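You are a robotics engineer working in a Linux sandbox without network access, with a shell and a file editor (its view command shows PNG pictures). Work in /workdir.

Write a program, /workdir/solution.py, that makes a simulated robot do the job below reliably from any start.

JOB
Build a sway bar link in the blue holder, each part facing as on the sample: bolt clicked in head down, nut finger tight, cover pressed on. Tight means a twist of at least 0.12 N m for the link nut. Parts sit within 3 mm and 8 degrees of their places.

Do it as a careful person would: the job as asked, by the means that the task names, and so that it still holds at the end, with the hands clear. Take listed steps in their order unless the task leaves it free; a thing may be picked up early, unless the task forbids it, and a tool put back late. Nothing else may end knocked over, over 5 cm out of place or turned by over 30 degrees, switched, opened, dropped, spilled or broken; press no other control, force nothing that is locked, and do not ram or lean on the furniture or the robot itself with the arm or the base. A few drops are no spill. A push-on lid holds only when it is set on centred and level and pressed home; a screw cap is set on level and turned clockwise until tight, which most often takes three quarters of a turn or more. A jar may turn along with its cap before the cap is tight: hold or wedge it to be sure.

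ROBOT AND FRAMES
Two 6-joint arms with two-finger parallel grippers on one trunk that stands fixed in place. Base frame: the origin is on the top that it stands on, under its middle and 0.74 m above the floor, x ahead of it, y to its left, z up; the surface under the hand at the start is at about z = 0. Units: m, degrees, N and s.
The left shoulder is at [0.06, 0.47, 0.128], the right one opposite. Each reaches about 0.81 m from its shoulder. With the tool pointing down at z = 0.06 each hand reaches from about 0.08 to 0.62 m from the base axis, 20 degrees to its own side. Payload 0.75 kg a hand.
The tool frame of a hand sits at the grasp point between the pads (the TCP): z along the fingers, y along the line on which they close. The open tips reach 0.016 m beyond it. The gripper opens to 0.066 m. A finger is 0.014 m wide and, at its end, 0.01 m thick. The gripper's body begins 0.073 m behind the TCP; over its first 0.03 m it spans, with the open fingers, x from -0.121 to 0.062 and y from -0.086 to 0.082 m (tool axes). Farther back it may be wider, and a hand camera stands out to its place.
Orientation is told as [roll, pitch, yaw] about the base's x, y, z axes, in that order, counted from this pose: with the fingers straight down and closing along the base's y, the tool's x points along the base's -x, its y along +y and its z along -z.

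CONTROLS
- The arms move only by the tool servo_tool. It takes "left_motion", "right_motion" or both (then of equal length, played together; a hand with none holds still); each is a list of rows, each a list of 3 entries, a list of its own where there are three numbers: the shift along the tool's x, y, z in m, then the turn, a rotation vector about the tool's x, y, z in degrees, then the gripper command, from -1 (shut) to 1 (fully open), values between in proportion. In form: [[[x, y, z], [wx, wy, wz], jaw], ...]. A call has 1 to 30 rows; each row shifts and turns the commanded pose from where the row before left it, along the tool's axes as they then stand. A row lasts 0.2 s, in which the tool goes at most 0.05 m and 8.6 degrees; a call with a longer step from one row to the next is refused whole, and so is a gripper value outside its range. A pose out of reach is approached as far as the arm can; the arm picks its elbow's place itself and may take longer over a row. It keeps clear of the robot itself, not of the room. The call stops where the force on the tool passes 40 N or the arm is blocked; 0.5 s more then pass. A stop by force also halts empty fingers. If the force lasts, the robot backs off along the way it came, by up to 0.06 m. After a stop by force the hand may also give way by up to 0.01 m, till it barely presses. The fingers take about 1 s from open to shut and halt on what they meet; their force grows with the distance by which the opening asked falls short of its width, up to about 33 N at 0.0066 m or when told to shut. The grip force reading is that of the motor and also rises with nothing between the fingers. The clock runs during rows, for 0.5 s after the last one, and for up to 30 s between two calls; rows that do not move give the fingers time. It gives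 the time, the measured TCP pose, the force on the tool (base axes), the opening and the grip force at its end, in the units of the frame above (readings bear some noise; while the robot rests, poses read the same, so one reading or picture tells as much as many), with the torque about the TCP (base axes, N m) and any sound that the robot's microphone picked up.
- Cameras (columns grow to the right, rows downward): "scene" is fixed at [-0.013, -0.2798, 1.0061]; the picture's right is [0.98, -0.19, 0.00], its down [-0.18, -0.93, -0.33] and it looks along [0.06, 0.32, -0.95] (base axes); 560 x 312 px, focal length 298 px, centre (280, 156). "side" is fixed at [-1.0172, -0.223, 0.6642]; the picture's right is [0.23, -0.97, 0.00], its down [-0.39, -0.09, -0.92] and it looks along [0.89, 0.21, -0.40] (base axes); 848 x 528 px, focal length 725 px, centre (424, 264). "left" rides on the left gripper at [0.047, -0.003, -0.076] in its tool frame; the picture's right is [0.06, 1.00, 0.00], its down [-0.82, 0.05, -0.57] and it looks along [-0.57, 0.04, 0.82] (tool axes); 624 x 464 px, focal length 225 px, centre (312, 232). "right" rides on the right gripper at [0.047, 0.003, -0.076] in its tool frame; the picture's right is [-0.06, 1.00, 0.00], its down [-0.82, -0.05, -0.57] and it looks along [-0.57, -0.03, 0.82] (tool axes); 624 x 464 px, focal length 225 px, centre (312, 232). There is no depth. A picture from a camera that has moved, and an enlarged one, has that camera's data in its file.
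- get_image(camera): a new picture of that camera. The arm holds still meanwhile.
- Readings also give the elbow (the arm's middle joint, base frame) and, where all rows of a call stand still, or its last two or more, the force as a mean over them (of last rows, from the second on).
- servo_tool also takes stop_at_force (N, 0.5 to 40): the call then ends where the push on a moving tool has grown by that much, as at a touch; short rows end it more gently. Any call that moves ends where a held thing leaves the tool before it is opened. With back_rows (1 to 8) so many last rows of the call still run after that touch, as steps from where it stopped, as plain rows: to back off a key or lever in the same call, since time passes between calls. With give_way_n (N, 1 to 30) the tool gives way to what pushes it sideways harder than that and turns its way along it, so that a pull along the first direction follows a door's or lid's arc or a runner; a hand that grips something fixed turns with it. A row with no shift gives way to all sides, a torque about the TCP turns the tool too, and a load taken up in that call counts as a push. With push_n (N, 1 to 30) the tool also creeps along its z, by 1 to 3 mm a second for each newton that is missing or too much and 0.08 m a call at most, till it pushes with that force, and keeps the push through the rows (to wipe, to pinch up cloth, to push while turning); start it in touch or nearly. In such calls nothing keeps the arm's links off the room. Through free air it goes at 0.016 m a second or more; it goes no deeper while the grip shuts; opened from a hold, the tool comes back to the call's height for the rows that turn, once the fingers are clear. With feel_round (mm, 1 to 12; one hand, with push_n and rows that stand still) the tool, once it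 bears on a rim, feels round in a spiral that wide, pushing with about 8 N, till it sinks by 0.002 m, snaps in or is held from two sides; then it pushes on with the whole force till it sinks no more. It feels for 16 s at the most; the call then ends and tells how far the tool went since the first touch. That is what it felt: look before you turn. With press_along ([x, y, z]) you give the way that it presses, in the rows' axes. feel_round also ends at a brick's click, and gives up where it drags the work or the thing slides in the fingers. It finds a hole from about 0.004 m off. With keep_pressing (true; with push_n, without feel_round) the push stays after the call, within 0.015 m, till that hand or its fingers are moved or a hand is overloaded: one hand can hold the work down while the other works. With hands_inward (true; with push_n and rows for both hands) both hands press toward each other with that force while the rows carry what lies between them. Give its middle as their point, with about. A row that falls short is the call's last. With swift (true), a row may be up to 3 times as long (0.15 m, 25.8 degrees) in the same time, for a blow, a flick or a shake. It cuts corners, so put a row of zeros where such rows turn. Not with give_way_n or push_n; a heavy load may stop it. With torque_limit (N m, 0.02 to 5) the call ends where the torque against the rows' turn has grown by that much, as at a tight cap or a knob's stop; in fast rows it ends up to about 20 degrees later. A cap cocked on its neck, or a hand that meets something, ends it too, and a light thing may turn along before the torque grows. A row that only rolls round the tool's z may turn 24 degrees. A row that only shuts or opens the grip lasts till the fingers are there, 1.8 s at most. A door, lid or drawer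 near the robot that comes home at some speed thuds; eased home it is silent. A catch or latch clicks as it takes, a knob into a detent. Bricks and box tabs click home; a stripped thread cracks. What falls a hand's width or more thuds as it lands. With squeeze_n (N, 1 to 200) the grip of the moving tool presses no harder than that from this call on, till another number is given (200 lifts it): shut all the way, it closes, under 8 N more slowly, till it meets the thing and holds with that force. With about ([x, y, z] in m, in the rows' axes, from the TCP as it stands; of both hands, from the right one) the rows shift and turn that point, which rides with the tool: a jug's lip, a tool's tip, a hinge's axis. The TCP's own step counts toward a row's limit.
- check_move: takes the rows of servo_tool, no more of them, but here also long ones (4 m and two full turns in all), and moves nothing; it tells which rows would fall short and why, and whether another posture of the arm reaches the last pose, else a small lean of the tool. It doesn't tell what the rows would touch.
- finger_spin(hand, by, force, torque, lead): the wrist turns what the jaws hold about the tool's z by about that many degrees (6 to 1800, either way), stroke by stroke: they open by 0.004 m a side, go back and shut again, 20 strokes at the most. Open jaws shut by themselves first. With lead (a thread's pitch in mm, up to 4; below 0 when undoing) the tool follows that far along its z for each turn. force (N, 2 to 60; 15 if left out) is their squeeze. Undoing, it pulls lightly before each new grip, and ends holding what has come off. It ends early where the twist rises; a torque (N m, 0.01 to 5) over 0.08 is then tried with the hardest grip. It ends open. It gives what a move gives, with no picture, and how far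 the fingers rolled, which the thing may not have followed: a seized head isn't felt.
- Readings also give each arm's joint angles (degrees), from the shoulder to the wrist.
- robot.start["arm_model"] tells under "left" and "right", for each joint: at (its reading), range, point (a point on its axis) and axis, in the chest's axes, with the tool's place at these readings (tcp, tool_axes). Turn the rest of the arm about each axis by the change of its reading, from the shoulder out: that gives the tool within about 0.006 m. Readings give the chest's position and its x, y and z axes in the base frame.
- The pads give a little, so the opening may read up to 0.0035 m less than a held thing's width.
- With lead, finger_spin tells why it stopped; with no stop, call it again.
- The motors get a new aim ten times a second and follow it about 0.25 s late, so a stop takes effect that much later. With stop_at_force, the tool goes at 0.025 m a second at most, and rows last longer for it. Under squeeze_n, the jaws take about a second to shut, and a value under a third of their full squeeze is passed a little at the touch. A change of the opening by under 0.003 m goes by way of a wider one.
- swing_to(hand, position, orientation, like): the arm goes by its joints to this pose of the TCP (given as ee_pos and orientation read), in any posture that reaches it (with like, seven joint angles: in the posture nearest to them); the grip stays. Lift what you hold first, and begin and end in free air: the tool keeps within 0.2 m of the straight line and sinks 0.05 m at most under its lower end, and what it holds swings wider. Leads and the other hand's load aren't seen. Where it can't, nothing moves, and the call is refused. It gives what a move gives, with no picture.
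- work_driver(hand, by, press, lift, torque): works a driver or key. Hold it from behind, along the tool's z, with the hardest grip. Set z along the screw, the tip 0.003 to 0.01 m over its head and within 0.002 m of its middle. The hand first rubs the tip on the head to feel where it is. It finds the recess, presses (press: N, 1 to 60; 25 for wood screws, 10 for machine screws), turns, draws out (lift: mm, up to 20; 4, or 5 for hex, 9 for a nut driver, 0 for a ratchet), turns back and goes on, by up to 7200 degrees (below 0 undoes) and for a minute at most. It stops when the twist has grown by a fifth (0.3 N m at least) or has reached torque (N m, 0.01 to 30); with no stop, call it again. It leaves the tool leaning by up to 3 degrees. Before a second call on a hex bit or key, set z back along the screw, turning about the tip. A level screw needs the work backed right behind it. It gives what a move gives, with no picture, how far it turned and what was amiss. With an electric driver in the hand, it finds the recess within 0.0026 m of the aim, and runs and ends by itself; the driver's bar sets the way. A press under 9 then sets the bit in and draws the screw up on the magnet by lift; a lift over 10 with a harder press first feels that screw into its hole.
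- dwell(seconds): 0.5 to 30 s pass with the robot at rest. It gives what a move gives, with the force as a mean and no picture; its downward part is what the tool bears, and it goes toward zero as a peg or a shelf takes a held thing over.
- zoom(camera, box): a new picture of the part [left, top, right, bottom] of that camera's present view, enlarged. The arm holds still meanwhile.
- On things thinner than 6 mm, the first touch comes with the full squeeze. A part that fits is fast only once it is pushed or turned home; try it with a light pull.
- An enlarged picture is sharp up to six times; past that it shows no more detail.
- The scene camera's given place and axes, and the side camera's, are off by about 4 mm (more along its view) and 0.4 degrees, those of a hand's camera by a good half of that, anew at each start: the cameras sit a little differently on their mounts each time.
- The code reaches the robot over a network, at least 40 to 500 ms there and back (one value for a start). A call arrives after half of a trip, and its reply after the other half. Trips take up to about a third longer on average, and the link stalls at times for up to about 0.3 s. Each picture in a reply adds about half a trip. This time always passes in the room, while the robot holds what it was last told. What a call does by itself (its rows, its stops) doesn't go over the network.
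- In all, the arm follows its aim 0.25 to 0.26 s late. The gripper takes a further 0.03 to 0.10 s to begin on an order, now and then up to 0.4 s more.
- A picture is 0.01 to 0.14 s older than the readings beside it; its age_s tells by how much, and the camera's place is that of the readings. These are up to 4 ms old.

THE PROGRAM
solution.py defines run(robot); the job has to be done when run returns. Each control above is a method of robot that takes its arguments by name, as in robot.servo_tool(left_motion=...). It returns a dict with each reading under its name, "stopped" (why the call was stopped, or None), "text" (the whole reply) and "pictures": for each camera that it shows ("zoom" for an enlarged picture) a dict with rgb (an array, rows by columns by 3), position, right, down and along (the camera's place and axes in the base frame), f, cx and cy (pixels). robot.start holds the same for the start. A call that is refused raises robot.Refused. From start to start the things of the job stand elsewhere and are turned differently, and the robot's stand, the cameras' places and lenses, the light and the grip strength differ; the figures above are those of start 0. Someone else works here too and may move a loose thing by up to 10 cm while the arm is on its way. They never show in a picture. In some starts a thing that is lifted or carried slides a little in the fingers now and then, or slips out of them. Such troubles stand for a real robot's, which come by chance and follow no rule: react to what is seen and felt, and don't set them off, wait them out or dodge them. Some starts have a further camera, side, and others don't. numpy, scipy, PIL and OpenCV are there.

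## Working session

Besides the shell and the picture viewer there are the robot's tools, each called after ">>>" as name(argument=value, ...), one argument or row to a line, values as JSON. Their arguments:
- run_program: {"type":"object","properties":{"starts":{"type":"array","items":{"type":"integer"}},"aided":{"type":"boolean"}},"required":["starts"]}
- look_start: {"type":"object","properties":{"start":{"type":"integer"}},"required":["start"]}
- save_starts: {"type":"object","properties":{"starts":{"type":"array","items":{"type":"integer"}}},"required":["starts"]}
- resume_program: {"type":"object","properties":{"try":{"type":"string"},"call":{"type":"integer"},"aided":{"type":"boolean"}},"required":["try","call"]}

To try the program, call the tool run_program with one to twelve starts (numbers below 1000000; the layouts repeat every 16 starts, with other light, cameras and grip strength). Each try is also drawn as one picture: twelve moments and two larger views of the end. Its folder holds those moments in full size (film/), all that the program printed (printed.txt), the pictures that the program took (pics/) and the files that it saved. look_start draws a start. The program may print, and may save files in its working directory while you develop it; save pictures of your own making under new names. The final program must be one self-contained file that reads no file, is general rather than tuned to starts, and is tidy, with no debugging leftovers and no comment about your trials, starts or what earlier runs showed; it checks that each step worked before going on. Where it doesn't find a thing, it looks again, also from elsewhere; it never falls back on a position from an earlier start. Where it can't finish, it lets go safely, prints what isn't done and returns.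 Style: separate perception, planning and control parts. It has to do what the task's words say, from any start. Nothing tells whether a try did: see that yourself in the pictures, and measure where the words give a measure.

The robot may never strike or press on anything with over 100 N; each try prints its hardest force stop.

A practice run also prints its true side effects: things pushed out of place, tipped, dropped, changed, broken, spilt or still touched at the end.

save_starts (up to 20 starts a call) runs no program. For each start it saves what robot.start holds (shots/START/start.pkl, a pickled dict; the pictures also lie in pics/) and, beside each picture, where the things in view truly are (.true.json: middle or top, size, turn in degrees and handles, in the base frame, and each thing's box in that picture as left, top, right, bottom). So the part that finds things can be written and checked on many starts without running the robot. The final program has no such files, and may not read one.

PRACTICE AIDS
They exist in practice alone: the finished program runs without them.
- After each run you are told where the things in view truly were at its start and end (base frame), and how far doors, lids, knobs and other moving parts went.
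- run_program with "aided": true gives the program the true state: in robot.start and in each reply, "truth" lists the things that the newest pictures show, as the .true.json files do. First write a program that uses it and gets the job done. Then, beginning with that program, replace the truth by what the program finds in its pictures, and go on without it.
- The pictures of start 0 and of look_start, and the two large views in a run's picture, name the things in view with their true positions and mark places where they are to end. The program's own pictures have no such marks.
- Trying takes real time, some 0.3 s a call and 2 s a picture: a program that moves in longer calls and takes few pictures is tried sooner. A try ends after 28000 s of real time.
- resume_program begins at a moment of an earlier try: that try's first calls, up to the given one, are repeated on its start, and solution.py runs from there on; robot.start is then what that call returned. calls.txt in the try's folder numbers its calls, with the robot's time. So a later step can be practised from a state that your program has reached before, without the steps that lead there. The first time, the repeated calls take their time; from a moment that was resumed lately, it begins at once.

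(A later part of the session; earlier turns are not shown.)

```bash
cd /workdir/src; wc -l *.py; cat a1_geom.py a2_arm.py
```

```text
   109 a1_geom.py
    60 a2_arm.py
   145 b_shapes.py
   215 c_fit.py
    84 d_models.py
   147 e_calib.py
    83 f_eyes.py
   263 g_detect.py
   194 h_space.py
   208 i_scene.py
   301 j_plan.py
   215 k_hand.py
   146 l_rig.py
   149 m_skills.py
   176 n_build.py
  2495 total
import re
from itertools import islice, product

import numpy as np
import cv2
from scipy.linalg import block_diag
from scipy.spatial.distance import cdist
from scipy.spatial.transform import Rotation

MM = 0.001
DEG = np.pi / 180
UP = np.array([0.0, 0.0, 1.0])


# ======================================================================
# Geometry
# ======================================================================

def norm(v):
    return float(np.linalg.norm(v))


def unit(v):
    return np.asarray(v, float) / max(norm(v), 1e-12)


def flat(v):
    return np.array([v[0], v[1], 0.0])


def heading(angle):
    return np.array([np.cos(angle), np.sin(angle), 0.0])


def wrap(angle, period=2 * np.pi):
    return (angle + period / 2) % period - period / 2


def angle_between(a, b):
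    return float(np.arccos(np.clip(unit(a) @ unit(b), -1, 1)))


def rot(vector):
    return cv2.Rodrigues(np.asarray(vector, float))[0]


def rotvec(matrix):
    return Rotation.from_matrix(matrix).as_rotvec()


def rot_y(a):
    c, s = np.cos(a), np.sin(a)
    return np.array([[c, 0, s], [0, 1, 0], [-s, 0, c]])


def rot_z(a):
    c, s = np.cos(a), np.sin(a)
    return np.array([[c, -s, 0], [s, c, 0], [0, 0, 1]])


def turn_onto(a, b):
    """The shortest rotation that takes direction a to direction b."""
    axis = np.cross(a, b)
    if norm(axis) < 1e-9:
        axis = np.cross(a, [1, 0, 0] if abs(unit(a)[0]) < 0.9 else [0, 1, 0])
    return rot(unit(axis) * angle_between(a, b))


class Pose:
    """A rigid transform; a * b chains two, and calling one maps points."""

    def __init__(self, R=None, p=(0, 0, 0)):
        self.R = np.eye(3) if R is None else np.array(R, float)
        self.p = np.array(p, float)

    def __mul__(self, other):
        return Pose(self.R @ other.R, self.R @ other.p + self.p)

    def __call__(self, points):
        return np.asarray(points, float) @ self.R.T + self.p

    @property
    def inv(self):
        return Pose(self.R.T, -self.R.T @ self.p)

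    @property
    def axis(self):
        return self.R[:, 2]

    @property
    def yaw(self):
        return float(np.arctan2(self.R[1, 0], self.R[0, 0]))

    def moved(self, shift):
        return Pose(self.R, self.p + shift)

    def nudged(self, step):
        return Pose(rot(step[3:]) @ self.R, self.p + step[:3])

    def minus(self, other):
        """The step with which other.nudged gives this pose."""
        return np.r_[self.p - other.p, rotvec(self.R @ other.R.T)]

    def toward(self, other, share):
        return self.nudged(share * other.minus(self))


def pose_along(axis, point):
    return Pose(turn_onto(UP, axis), point)


# ======================================================================
# Geometry: the arms' joints
# ======================================================================

SIDES = ("left", "right")
SHOULDER = {"left": np.array([0.06, 0.47, 0.128]), "right": np.array([0.06, -0.47, 0.128])}
HAND_CAMERA = {"left": (0.047, -0.003, -0.076), "right": (0.047, 0.003, -0.076)}
UPPER_ARM, UPPER_ARM_BEND = np.hypot(0.3, 0.05955), np.arctan2(0.05955, 0.3)
FOREARM, HAND_LENGTH = 0.3, 0.1997
JOINT_LOW = np.array([-175, -104, 2, -175, -105, -175]) * DEG
JOINT_HIGH = np.array([175, 70, 178, 175, 126, 175]) * DEG
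FULL_WIDTH = 0.066
DOWN = np.diag([-1.0, 1.0, -1.0])


def elbow_at(side, q):
    return SHOULDER[side] + rot_z(q[0]) @ rot_y(q[1] + UPPER_ARM_BEND)[:, 2] * UPPER_ARM


def wrist_radius(q):
    """How far the wrist is from the waist's axis."""
    return UPPER_ARM * np.sin(q[1] + UPPER_ARM_BEND) + FOREARM * np.sin(q[1] + q[2])


def tool_at(side, q):
    forearm = rot_z(q[0]) @ rot_y(q[1] + q[2])
    R = forearm @ rot_z(q[3]) @ rot_y(q[4]) @ rot_z(q[5])
    return Pose(R, elbow_at(side, q) + forearm[:, 2] * FOREARM + R[:, 2] * HAND_LENGTH)


def joints_for(side, pose):
    """The joint angles, elbow up and wrist bent down, that put the tool at a pose; None beyond reach."""
    wrist = pose.p - pose.axis * HAND_LENGTH - SHOULDER[side]
    waist, out = np.arctan2(wrist[1], wrist[0]), np.hypot(wrist[0], wrist[1])
    cosine = (wrist @ wrist - UPPER_ARM ** 2 - FOREARM ** 2) / (2 * UPPER_ARM * FOREARM)
    if abs(cosine) > 1:
        return None
    bend = np.arccos(cosine)
    lean = np.arctan2(out, wrist[2]) - np.arctan2(FOREARM * np.sin(bend), UPPER_ARM + FOREARM * cosine)
    M = (rot_z(waist) @ rot_y(lean + bend)).T @ pose.R
    return np.array([waist, lean - UPPER_ARM_BEND, bend + UPPER_ARM_BEND, np.arctan2(M[1, 2], M[0, 2]),
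                     np.arccos(np.clip(M[2, 2], -1, 1)), np.arctan2(M[2, 1], -M[2, 0])])


def told_pose(reply, side):
    R = Rotation.from_euler("xyz", reply[side + "_orientation"], degrees=True).as_matrix() @ DOWN
    return Pose(R, reply[side + "_ee_pos"])


def grip_axes(yaw, pitch=0.0):
    """Tool axes that point down, turned by yaw; with pitch the wrist leans to the hand camera's side."""
    return rot_z(yaw) @ rot_y(-pitch) @ DOWN


def joint_slope(side, q, point):
    """How a point of the tool moves for a turn of each joint."""
    here = tool_at(side, q)(point)
    return np.transpose([(tool_at(side, q + step)(point) - here) / 1e-6 for step in np.eye(6) * 1e-6])
```

```bash
cd /workdir/src; cat j_plan.py k_hand.py
```

```text
# ======================================================================
# Planning: the steps of the job
# ======================================================================

BOLT_TOP, NUT_HEIGHT, THREAD_PITCH = 0.186, 0.1773, 1.5 * MM


class Step:
    """A part's place on the link: the way that its axis faces and the height (mm) of its middle. Its mouth, so far
    up from its middle, meets what it goes into or onto at the height of the entry."""

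    def __init__(self, kind, facing, height, entry=BOLT_TOP / MM, mouth=None):
        self.kind, self.facing, self.height, self.entry = kind, facing, height * MM, entry * MM
        self.mouth = -kind.half if mouth is None else mouth * MM

    def target(self, holder):
        """The shape at the top of the link that the part is aimed at, and its pose."""
        shape, height = (NUT.shape, NUT_HEIGHT) if self.kind is COVER else (BOLT_END, BOLT_TOP - BOLT_END.high[2])
        return shape, Pose(None, flat(holder) + height * UP)

    def ups(self, pose):
        """The ends of a part at a pose that may point up on the link."""
        return [pose.axis, -pose.axis] if self.kind.two_ended else [self.facing * pose.axis]

    def up_in_hand(self, pose):
        return min(self.ups(pose), key=lambda up: up[2])

    def tilt(self, pose):
        return min(angle_between(up, UP) for up in self.ups(pose))

    def seat(self, holder):
        return Pose(holder.R @ (FLIPPED if self.facing < 0 else rot_z(30 * DEG)), holder.p + self.height * UP)


STEPS = [Step(BOLT, 1, 104, entry=29),
         Step(WASHER, 1, 32.6), Step(BUSHING, 1, 41.2), Step(BUSHING, -1, 61.4), Step(WASHER, -1, 70, mouth=1.5),
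         Step(SPACER, 1, 101),
         Step(WASHER, 1, 132), Step(BUSHING, 1, 140.7), Step(BUSHING, -1, 161), Step(WASHER, -1, 169.7, mouth=1.5),
         Step(NUT, 1, NUT_HEIGHT / MM), Step(COVER, 1, 181.7, entry=181.3)]


# ======================================================================
# Planning: where the hands go
# ======================================================================

PARKED = {side: Pose(grip_axes(0), (0.27, SHOULDER[side][1], 0.28)) for side in SIDES}
YAWS = np.arange(-180, 180, 10) * DEG
HOVER = 45 * MM
PAD_X = 2 * MM
FLOORS = {"table", *FIXTURES}
HOLDS = {WASHER: (0, 6), BUSHING: (0, 7), SPACER: (-8, 8), BOLT: (70, 8), NUT: (0, 2.5), COVER: (0, 4)}
LEANS = [np.array(group) * DEG for group in ((10,), (0, 20, -15, 30, -30), (40, -40, 50, -50, 60, -60))]
TABLE_PITCHES = np.array([-35, 55]) * DEG


class Stuck(Exception):
    """A step of the job cannot be done as things stand."""


class Halted(Stuck):
    """A move was cut short."""


def other_side(side):
    return SIDES[side == "left"]


def waist_toward(side, point):
    way = point - SHOULDER[side]
    return float(np.arctan2(way[1], way[0]))


def strain(q):
    """How awkward a posture is: with the wrist wound up or straight, or the arm stretched."""
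    return (q[5] / 2.2) ** 2 + q[3] ** 2 + 0.3 / q[4] + 0.15 / (q[2] - 18 * DEG)


def lowest(balls):
    return float((balls[:, 2] - balls[:, 3]).min())


class Grasp:
    """How a hand takes a part: the fingertips reach by bite past a point that lies so far up the part's axis."""

    def __init__(self, side, part, up, R, clearance):
        self.side, self.part, self.up, self.R, self.clearance = side, part, up, R, clearance
        self.along, self.bite = (x * MM for x in HOLDS[part.kind])
        self.cost = np.inf

    @property
    def pinch(self):
        return np.array([0 if self.part.kind is NUT else PAD_X, 0, TIP_Z - self.bite])

    @property
    def tool(self):
        return Pose(self.R, self.part.pose.p + self.along * self.up - self.R @ self.pinch)

    @property
    def load(self):
        return Part(self.part.kind, self.tool.inv * self.part.pose, 0.0)

    @property
    def opening(self):
        return self.part.kind.width + 2 * self.clearance

    def backed(self, distance):
        return self.tool.moved(-distance * self.R[:, 2])

    def clear_floor(self, floor):
        tips = self.tool([(x, y * self.opening / 2, TIP_Z) for x in (-3.5 * MM, 8 * MM) for y in (-1, 1)])
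        self.bite -= max(0.0, floor + 1.8 * MM - tips[:, 2].min()) / max(-self.R[2, 2], 0.3)

    def rate(self, space):
        """If the way in is free, set a cost that grows as room gets scarce and the posture awkward."""
        if self.bite > 1.4 * MM and space.gap([self.backed(d) for d in (0, 8 * MM, 20 * MM, HOVER)]) > 0:
            tall = Space(space.side, [b for b in space.blocks if b.name not in FLOORS], space.balls)
            room = min(tall.gap([self.backed(d) for d in (0, 12 * MM)]), 14 * MM) + 0.8 * self.clearance
            self.cost = (20 * MM - room) / (5 * MM) + strain(space.reach(self.tool)) + 6 * abs(self.R[2, 1])


class Offer:
    """How a hand presents its load for a step: upright, with the tool turned by about yaw and the mouth at a place."""

    def __init__(self, load, step, holder, yaw):
        self.load, self.step, self.seat, self.yaw = load, step, step.seat(holder), yaw
        self.place, self.cost = holder.p + step.entry * UP, np.inf

    @property
    def mouth(self):
        return self.load.pose.p + self.step.mouth * self.step.up_in_hand(self.load.pose)

    def tool(self, height=0.0):
        R = grip_axes(self.yaw)
        R = turn_onto(R @ self.step.up_in_hand(self.load.pose), UP) @ R
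        if self.step.kind is BOLT:
            R = rot_z(wrap(self.seat.yaw - Pose(R @ self.load.pose.R).yaw, 60 * DEG)) @ R
        return Pose(R, self.place + height * UP - R @ self.mouth)


class Planner:
    def __init__(self, scene, hands):
        self.scene, self.hands = scene, hands

    def balls(self, width, load=None):
        return np.vstack([gripper_balls(width)] + ([load.balls] if load else []))

    def space(self, side, width=None, load=None, but=(), alone=True):
        """The room of an arm whose fingers are so far apart and hold the load; alone, as if the other were parked."""
        far = self.hands[other_side(side)]
        q = joints_for(far.side, PARKED[far.side]) if alone else far.true_joints
        tool = tool_at(far.side, q)
        arm = [Cloud(placed(self.balls(far.width, far.load), tool), 5 * MM, "other hand"),
               Cloud(arm_balls(far.side, q, tool.p - HAND_LENGTH * tool.axis), 10 * MM, "other arm")]
        width = self.hands[side].width if width is None else width
        return Space(side, self.scene.blocks(but) + arm + GUARDS, self.balls(width, load))

    def route(self, hand, goal, berth=20 * MM, but=()):
        space = self.space(hand.side, max(hand.width, hand.opening), hand.load, but, alone=False)
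        target = space.reach(goal)
        path = None if target is None else space.route(hand.true_joints, target, berth)
        if path is None:
            raise Stuck(f"the {hand.side} arm finds no free way")
        return path

    def lookout(self, side, point, turn, pitch, distance, berth):
        """A pose from which the hand's camera sees a point, turned about so far from the arm's own way."""
        space, poses = self.space(side, FULL_WIDTH), []
        for change in np.array([0, 15, -15, 30, -30, 50, -50, 70, -70]) * DEG:
            R = grip_axes(waist_toward(side, point) + turn + change, pitch)
            for back, more in ((0.03, 0), (0.0, 0), (0.06, 0), (0.03, 0.04), (0.03, -0.03), (0.1, 0), (0.0, 0.08)):
                poses.append(Pose(R, point - back * unit(flat(point - SHOULDER[side])) - R[:, 2] * (distance + more)))
        return next((pose for pose in poses if space.gap([pose]) > berth), None)

    def choose(self, step):
        """The waiting part that is best turned for a step."""
        def cost(part):
            tilt = step.tilt(part.pose)
            return tilt + 0.4 * part.misses + (0.3 * np.sign(tilt - 1) if part.peg else 0)
        return min(self.scene.waiting(step.kind), key=cost, default=None)

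    def grasps(self, side, part, up, leans):
        """The free ways to grasp a part; up is the end of its axis that the tool comes from, but for the lean."""
        kind, found = part.kind, []
        level, turns = rot_z(np.arctan2(up[1], up[0])) @ rot_y(angle_between(up, UP)), YAWS
        if kind is NUT:
            level, turns = turn_onto(part.pose.axis, up) @ part.pose.R, np.arange(-150, 180, 60) * DEG
        floor = self.scene.floor(part.pose.p)
        floor += np.clip(lowest(part.balls) - floor, 0, 2 * MM)
        for clearance in (7 * MM, 4 * MM):
            space = self.space(side, kind.width + 2 * clearance, but=[part])
            space.blocks = [b for b in space.blocks if norm(b.pose.p - part.pose.p) < b.reach + 0.5]
            for R in (level @ grip_axes(turn, lean) for lean in leans for turn in turns):
                if R[2, 2] < -0.45 and abs(R[2, 1]) < 0.45:
                    found.append(Grasp(side, part, up, R, clearance))
                    found[-1].clear_floor(floor)
                    found[-1].rate(space)
        return sorted((grasp for grasp in found if grasp.cost < np.inf), key=lambda grasp: grasp.cost)

    def offer(self, side, load, step):
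        """The easiest way for an arm to present a load, if there is one."""
        space = self.space(side, load.kind.width + 10 * MM)
        offers = [Offer(load, step, self.scene.fixture("holder"), yaw) for yaw in YAWS]
        for offer in offers:
            gap = space.gap([offer.tool(height) for height in (-8 * MM, 0, 10 * MM)])
            if gap > 0:
                offer.cost = strain(space.reach(offer.tool(5 * MM))) + max(0.0, 1 - gap / 0.02)
        best = min(offers, key=lambda offer: offer.cost)
        return best if best.cost < np.inf else None

    def direct_grasp(self, part, step):
        """The best grasp with which a part can be mounted without being set down again."""
        rated = []
        for leans in [(0,)] if part.kind is NUT else LEANS:
            for side, up, lean in product(SIDES, step.ups(part.pose), leans):
                for grasp in self.grasps(side, part, up, [lean])[:1]:
                    offer = self.offer(side, grasp.load, step)
                    if offer:
                        rated.append((grasp.cost + offer.cost + abs(lean - 10 * DEG) + self.idle(side), grasp))
            if rated and min(cost for cost, _ in rated) < 4:
                break
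        return min(rated, key=lambda pair: pair[0])[1] if rated else None

    def idle(self, side):
        return 0.3 * (norm(self.hands[side].pose.p - PARKED[side].p) < 0.05)

    def turning_grasp(self, part, step):
        """The best grasp for setting a part down again, turned as far as can be toward the step's facing."""
        def cost(grasp):
            up = step.up_in_hand(grasp.load.pose)
            left = min(angle_between(grip_axes(0, pitch) @ up, UP) for pitch in np.linspace(*TABLE_PITCHES, 19))
            return grasp.cost + left / (4 * DEG)
        leans = np.array([0, 15, -15, 25, -25, 35, -35, 45, -45, 55, -55, 75, -75, 90, -90]) * DEG
        return min((grasp for side in SIDES for up in (part.pose.axis, -part.pose.axis) if up[2] > -0.5
                    for grasp in self.grasps(side, part, up, leans)), key=cost, default=None)

    def free_spots(self):
        """Places on the table with much room around them, the roomiest first."""
        spots = np.array([(x, y, 0.02) for x in np.arange(-0.04, 0.33, 0.02) for y in np.arange(-0.34, 0.35, 0.02)])
        room = np.min([block.distance(spots) for block in self.scene.blocks()[1:]], axis=0)
        chosen = []
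        for k in np.argsort(-np.minimum(room, 0.09) + 0.03 * np.linalg.norm(spots - (0.18, 0, 0), axis=1)):
            if room[k] > 0.035 and self.scene.on_table(spots[k], 0.06) and all(norm(spots[k] - s) > 0.05 for s in chosen):
                chosen.append(spots[k])
        return [flat(spot) for spot in chosen]

    def settings(self, hand, step):
        """Tool poses that set the load down on a free spot, those that leave it best turned for the step first."""
        load, space = hand.load, self.space(hand.side, hand.width + 12 * MM)
        up, spots = step.up_in_hand(load.pose), self.free_spots()
        for pitch in sorted(np.arange(-50, 81, 5) * DEG, key=lambda a: angle_between(grip_axes(0, a) @ up, UP)):
            tilted = Pose(grip_axes(0, pitch))
            rest = 1 * MM - lowest(placed(load.balls, tilted))
            height = max(rest, 3 * MM - lowest(placed(space.balls, tilted)))
            for spot in spots if height - rest < (30 if load.kind is WASHER else 4) * MM else []:
                tools = [Pose(R, spot + height * UP - flat(R @ load.pose.p)) for R in (grip_axes(a, pitch) for a in YAWS[::2])]
                tools = [tool for tool in tools if space.gap([tool, tool.moved(0.04 * UP)]) > 2 * MM]
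                yield from sorted(tools, key=lambda tool: strain(space.reach(tool)))[:6:2]

    def setting(self, hand, step):
        """A pose for setting the load down, if possible one from which it can be mounted with the next grasp."""
        tools = list(islice(self.settings(hand, step), 8))
        for tool in tools:
            if self.direct_grasp(Part(hand.load.kind, tool * hand.load.pose, 0.0), step):
                return tool
        if not tools:
            raise Stuck(f"there is no room to set the {hand.load.kind.name} down")
        return tools[0]

    def tip_lookout(self, hand, offer, lens):
        """A pose close to an offer's from which the camera sees the bolt's tip past the load."""
        space, wrist = self.space(hand.side, load=hand.load), Pose(None, (0, 0, -HAND_LENGTH))
        shape, end = offer.step.target(offer.place)
        hiders, rated = [hidden_by(hand.load.kind.shape, hand.pose * hand.load.pose)], []
        clear = BOLT_TOP - offer.step.entry + offer.step.mouth + offer.step.kind.half
        for height, swing in product(np.array([7, 14, 24, 36]) * MM, np.array([0, 3, 5, 7, 9, 12, -5]) * DEG):
            tool = offer.tool(clear + height) * wrist * Pose(rot_y(-swing)) * wrist.inv
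            if space.gap([tool.toward(offer.tool(clear + 7 * MM), share) for share in (0, 0.3, 0.6)]) > 4 * MM:
                pose = hand.pose * tool.inv * end
                seen = len(visible_edges(lens, shape, pose, hiders)[0])
                whole = len(shape.edges(pose.inv(lens.pose.p), shape.size / 25)[0])
                rated.append((min(seen / whole, 0.95) - norm(tool.p - offer.tool().p) / 0.1, tool))
        if not rated:
            raise Stuck("the hand's camera cannot be brought to see the bolt's tip")
        return max(rated, key=lambda pair: pair[0])[1]

    def over_link(self, side, height):
        """The pose, with the wrist not rolled, that has the fingertips' middle on the link's axis at a height."""
        point = self.scene.fixture("holder").p + (height + TIP_Z) * UP
        return Pose(grip_axes(waist_toward(side, point)), point)

    def deepest(self, hand, offer):
        """How far below the entry the hand can follow its load down the bolt."""
        space = self.space(hand.side, hand.width)
        wide = self.space(hand.side, hand.width + 12 * MM)
        full = offer.step.entry - offer.step.height - offer.step.mouth - 5 * MM
        depth = min(8 * MM, full)
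        while depth < full and min(s.gap([offer.tool(-depth - 7 * MM)]) for s in (space, wide)) > 1 * MM:
            depth += 3 * MM
        return depth


# ======================================================================
# Control: one arm
# ======================================================================

SHOULDER_ONLY = np.eye(6)[1]


class Link:
    """Passes calls on to the robot, and keeps what its microphone picks up."""

    def __init__(self, robot):
        self.robot, self.start, self.sounds = robot, robot.start, []

    def __call__(self, control, **arguments):
        try:
            reply = getattr(self.robot, control)(**arguments)
        except self.robot.Refused as refusal:
            raise Stuck(f"{control} was refused: {refusal}") from None
        for line in reply["text"].splitlines():
            if line.startswith("heard:"):
                self.sounds += re.findall(r"[a-z]+", line[6:])
                note('HEARD', line)
        return reply


class Hand:
    """Moves one arm by true poses, allowing for the lag that weight and friction leave in its joints."""

    def __init__(self, link, side, calibration):
        self.link, self.side, self.calibration = link, side, calibration
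        self.jaw, self.load, self.drift, self.adrift = 1.0, None, np.zeros(6), False
        self.read(link.start)
        self.aim = self.q + self.lag(self.q, 0)

    def read(self, reply):
        self.q = self.calibration.joints(reply, self.side)
        self.width = float(reply[self.side + "_width"])
        self.posture = [float(angle) for angle in reply[self.side + "_joint angles"]]
        self.force = np.array(reply[self.side + "_force"], float)  #D
        self.torque = np.array(reply[self.side + "_wrist_torque"], float)  #D
        return reply

    @property
    def pose(self):
        return self.calibration.tool(self.side, self.q)

    @property
    def true_joints(self):
        return self.q + self.calibration.slip(self.side)

    @property
    def opening(self):
        return (self.jaw + 1) / 2 * FULL_WIDTH

    def read_joints(self, pose):
        q = joints_for(self.side, pose)
        if q is None:
            raise Stuck(f"a pose lies beyond the {self.side} arm's reach")
        return q - self.calibration.slip(self.side)

    @staticmethod
    def play(q):
        """Half the range of commands over which friction holds each joint."""
        return np.array([0.12, 0.8 + 0.6 * np.sin(q[1] + UPPER_ARM_BEND), 0.25, 0.15, 0.2, 0.15]) * DEG

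    def lag(self, q, way):
        """Command less reading at which each joint slips forward (way 1), slips back (-1) or holds best (0)."""
        play = self.play(q)
        return self.drift + way * play - np.array([0, play[1] + 0.15 * DEG, 0.3 * DEG, 0, 0, 0])

    def holding(self):
        """The ways that keep each joint safely at rest for the least change of its command."""
        play = self.play(self.q)
        safe = np.maximum(1 - 0.7 * DEG / play, 0)
        return np.clip((self.aim - self.q - self.lag(self.q, 0)) / play, -safe, safe)

    def learn_drift(self, before, way):
        """After a move in free air, correct the lag by where the joints came to rest."""
        play, strain = self.play(self.q), self.aim - self.q - self.lag(self.q, 0)
        slipped = ((self.q - before) * way > 0.06 * DEG) & (np.abs(way) == 1)
        surplus = strain - np.where(slipped, way * play, np.clip(strain, -play, play))
        self.drift = np.clip(self.drift + 0.4 * surplus, -1.5 * DEG, 1.5 * DEG)

    def send(self, rows, **options):
        return self.read(self.link("servo_tool", **{self.side + "_motion": rows}, **options))

    def drive(self, aims, step=0.04, rest=0, **options):
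        """Take the commanded joints through the aims, then stand still for so many rows."""
        joints = [self.aim]
        for aim in aims:
            last = joints[-1]
            move = tool_at(self.side, aim).minus(tool_at(self.side, last))
            count = max(stride(last, aim) / step, norm(move[:3]) / step, norm(move[3:]) / (7 * DEG),
                        np.abs(aim - last).max() / (7 * DEG))
            joints += list(np.linspace(last, aim, int(count) + 2)[1:])
        joints += [joints[-1]] * rest
        while len(joints) > 1:
            poses = [tool_at(self.side, q) for q in joints[:31]]
            moves = [a.inv * b for a, b in zip(poses, poses[1:])]
            reply = self.send([[m.p.tolist(), (rotvec(m.R) / DEG).tolist(), self.jaw] for m in moves], **options)
            if reply["stopped"] or "out of reach" in reply["text"]:
                note('STOPPED', reply['text'][:400])
                self.aim, self.adrift = self.q + self.lag(self.q, 0), True
                raise Halted(f"the {self.side} arm was stopped: {reply['stopped'] or 'out of reach'}")
            joints = joints[len(moves):]
            self.aim = joints[0]

    def anchor(self):
        """In free air, set the commanded pose to a known one."""
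        self.drift, self.adrift = np.zeros(6), False
        self.aim = self.q + self.lag(self.q, 0)
        pose = tool_at(self.side, self.aim).moved(-self.calibration.footing[self.side])
        angles = Rotation.from_matrix(pose.R @ DOWN).as_euler("xyz", degrees=True)
        self.read(self.link("swing_to", hand=self.side, position=pose.p.tolist(), orientation=angles.tolist(),
                            like=self.posture))

    def through(self, joints, step, free=True):
        """Go through postures as they are read, each joint led by the lag that its way of turning calls for."""
        aims, way = [], None
        for a, b in zip(joints, joints[1:]):
            last, way = way, np.clip((b - a) * LEVERS / (0.1 * stride(a, b) + 1e-9), -1, 1)
            if last is None or np.abs(way - last).max() > 0.7:
                aims.append(a + self.lag(a, way))
            aims.append(b + self.lag(b, way))
        self.drive(aims, step)
        if free:
            self.learn_drift(joints[-2], way)

    def follow(self, path):
        """Go along true joint waypoints."""
        self.through([q - self.calibration.slip(self.side) for q in path], 0.04)

    def slide(self, goal, step=0.01, free=True):
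        """Go straight to a pose."""
        start = self.pose
        shares = np.linspace(0, 1, int(norm(goal.p - start.p) / 0.015) + 2)
        self.through([self.read_joints(start.toward(goal, share)) for share in shares], step, free)

    def open(self, width, rest=3, **options):
        self.set_opening(width)
        self.drive([], rest=rest, **options)

    def set_opening(self, width):
        """Have the fingers go to a width during the next move."""
        self.jaw = float(np.clip(2 * width / FULL_WIDTH - 1, -1, 1))

    def nudge(self, turn, rest=0):
        """Slowly turn some joints and hold the others; returns the way that each was led."""
        way = np.where(turn != 0, np.sign(turn), self.holding())
        self.drive([self.q + turn + self.lag(self.q, way)], 0.004, rest)
        return way

    def relax(self):
        """Command what keeps every joint where it is."""
        self.nudge(np.zeros(6))

    def raised(self, goal, height, point=(0, 0, 0)):
        """The pose from which the shoulder alone lowers a point of the tool by a height into the goal."""
        q = self.read_joints(goal) + self.calibration.slip(self.side)
        return tool_at(self.side, q + SHOULDER_ONLY * height / joint_slope(self.side, q, point)[2, 1])

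    def sink(self, depth, point=(0, 0, 0)):
        """Lower a point of the tool by the shoulder alone; what stops it is pressed by about 1 N for each mm left."""
        self.nudge(-SHOULDER_ONLY * depth / joint_slope(self.side, self.true_joints, point)[2, 1], rest=1)

    def settle(self, goal, point=(0, 0, 0), within=0.5 * MM, slack=2 * MM, tries=14):
        """Nudge single joints until a point of the tool is at its place in the goal, or within slack of it on the
        shoulder's arc. Returns how many nudges that took."""
        target = self.read_joints(goal)
        for attempt in range(tries):
            miss, ease = goal(point) - self.pose(point), 1 + attempt / tries
            if norm(miss) > 20 * MM:
                raise Stuck(f"the {self.side} hand does not get where it should")
            slope = joint_slope(self.side, self.true_joints, point)
            turn = np.zeros(6)
            turn[[1, 3, 4]] = np.linalg.solve(slope[:, [1, 3, 4]], miss)
            lean = angle_between(tool_at(self.side, self.true_joints + turn).axis, goal.axis)
            aside = norm(slope[:2, 3:5] @ turn[3:5])
            spin = (goal.minus(self.pose)[3:]) @ goal.axis
            if aside < within * ease and abs(miss[2]) < slack * ease and lean < 1.5 * DEG * ease and abs(spin) < 2 * DEG:
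                note('settled', attempt, miss * 1000, round(aside * 1000, 2), goal.minus(self.pose)[3:] / DEG)
                return attempt
            if lean > 1.3 * DEG * ease:
                turn = target - self.q
            turn[5] = spin * (abs(spin) > 1.2 * DEG)
            worth = np.abs(turn) * np.r_[np.linalg.norm(slope, axis=0)[:5], 1]
            turn *= worth > np.array([within, 0.7 * slack, within, 0.5 * within, 0.5 * within, 0])
            before = self.q
            self.learn_drift(before, self.nudge(turn))
            note('   nudge', miss * 1000, turn / DEG, (self.q - before) / DEG, self.drift / DEG)
        note('UNSETTLED', (goal(point) - self.pose(point)) * 1000, goal.minus(self.pose)[3:] / DEG)
        return tries

    def rise(self, height):
        """Go straight up, from wherever the arm may be in touch."""
        self.slide(self.pose.moved(height * UP), free=False)
        if self.adrift:
            self.anchor()

    def roll(self, angle):
        """Turn the wrist alone to an angle."""
        self.drive([np.r_[self.aim[:5], angle]])

    def twist(self, angle, step, torque):
        """Turn the wrist by an angle against a thread; returns whether the torque (N m) ended that."""
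        try:
            self.drive([self.aim + angle * np.eye(6)[5]], step, torque_limit=torque)
        except Halted as halt:
            note('twist', halt, self.q[5] / DEG, self.torque, self.width)
            if "torque" not in str(halt):
                raise
            return True
        return False
```

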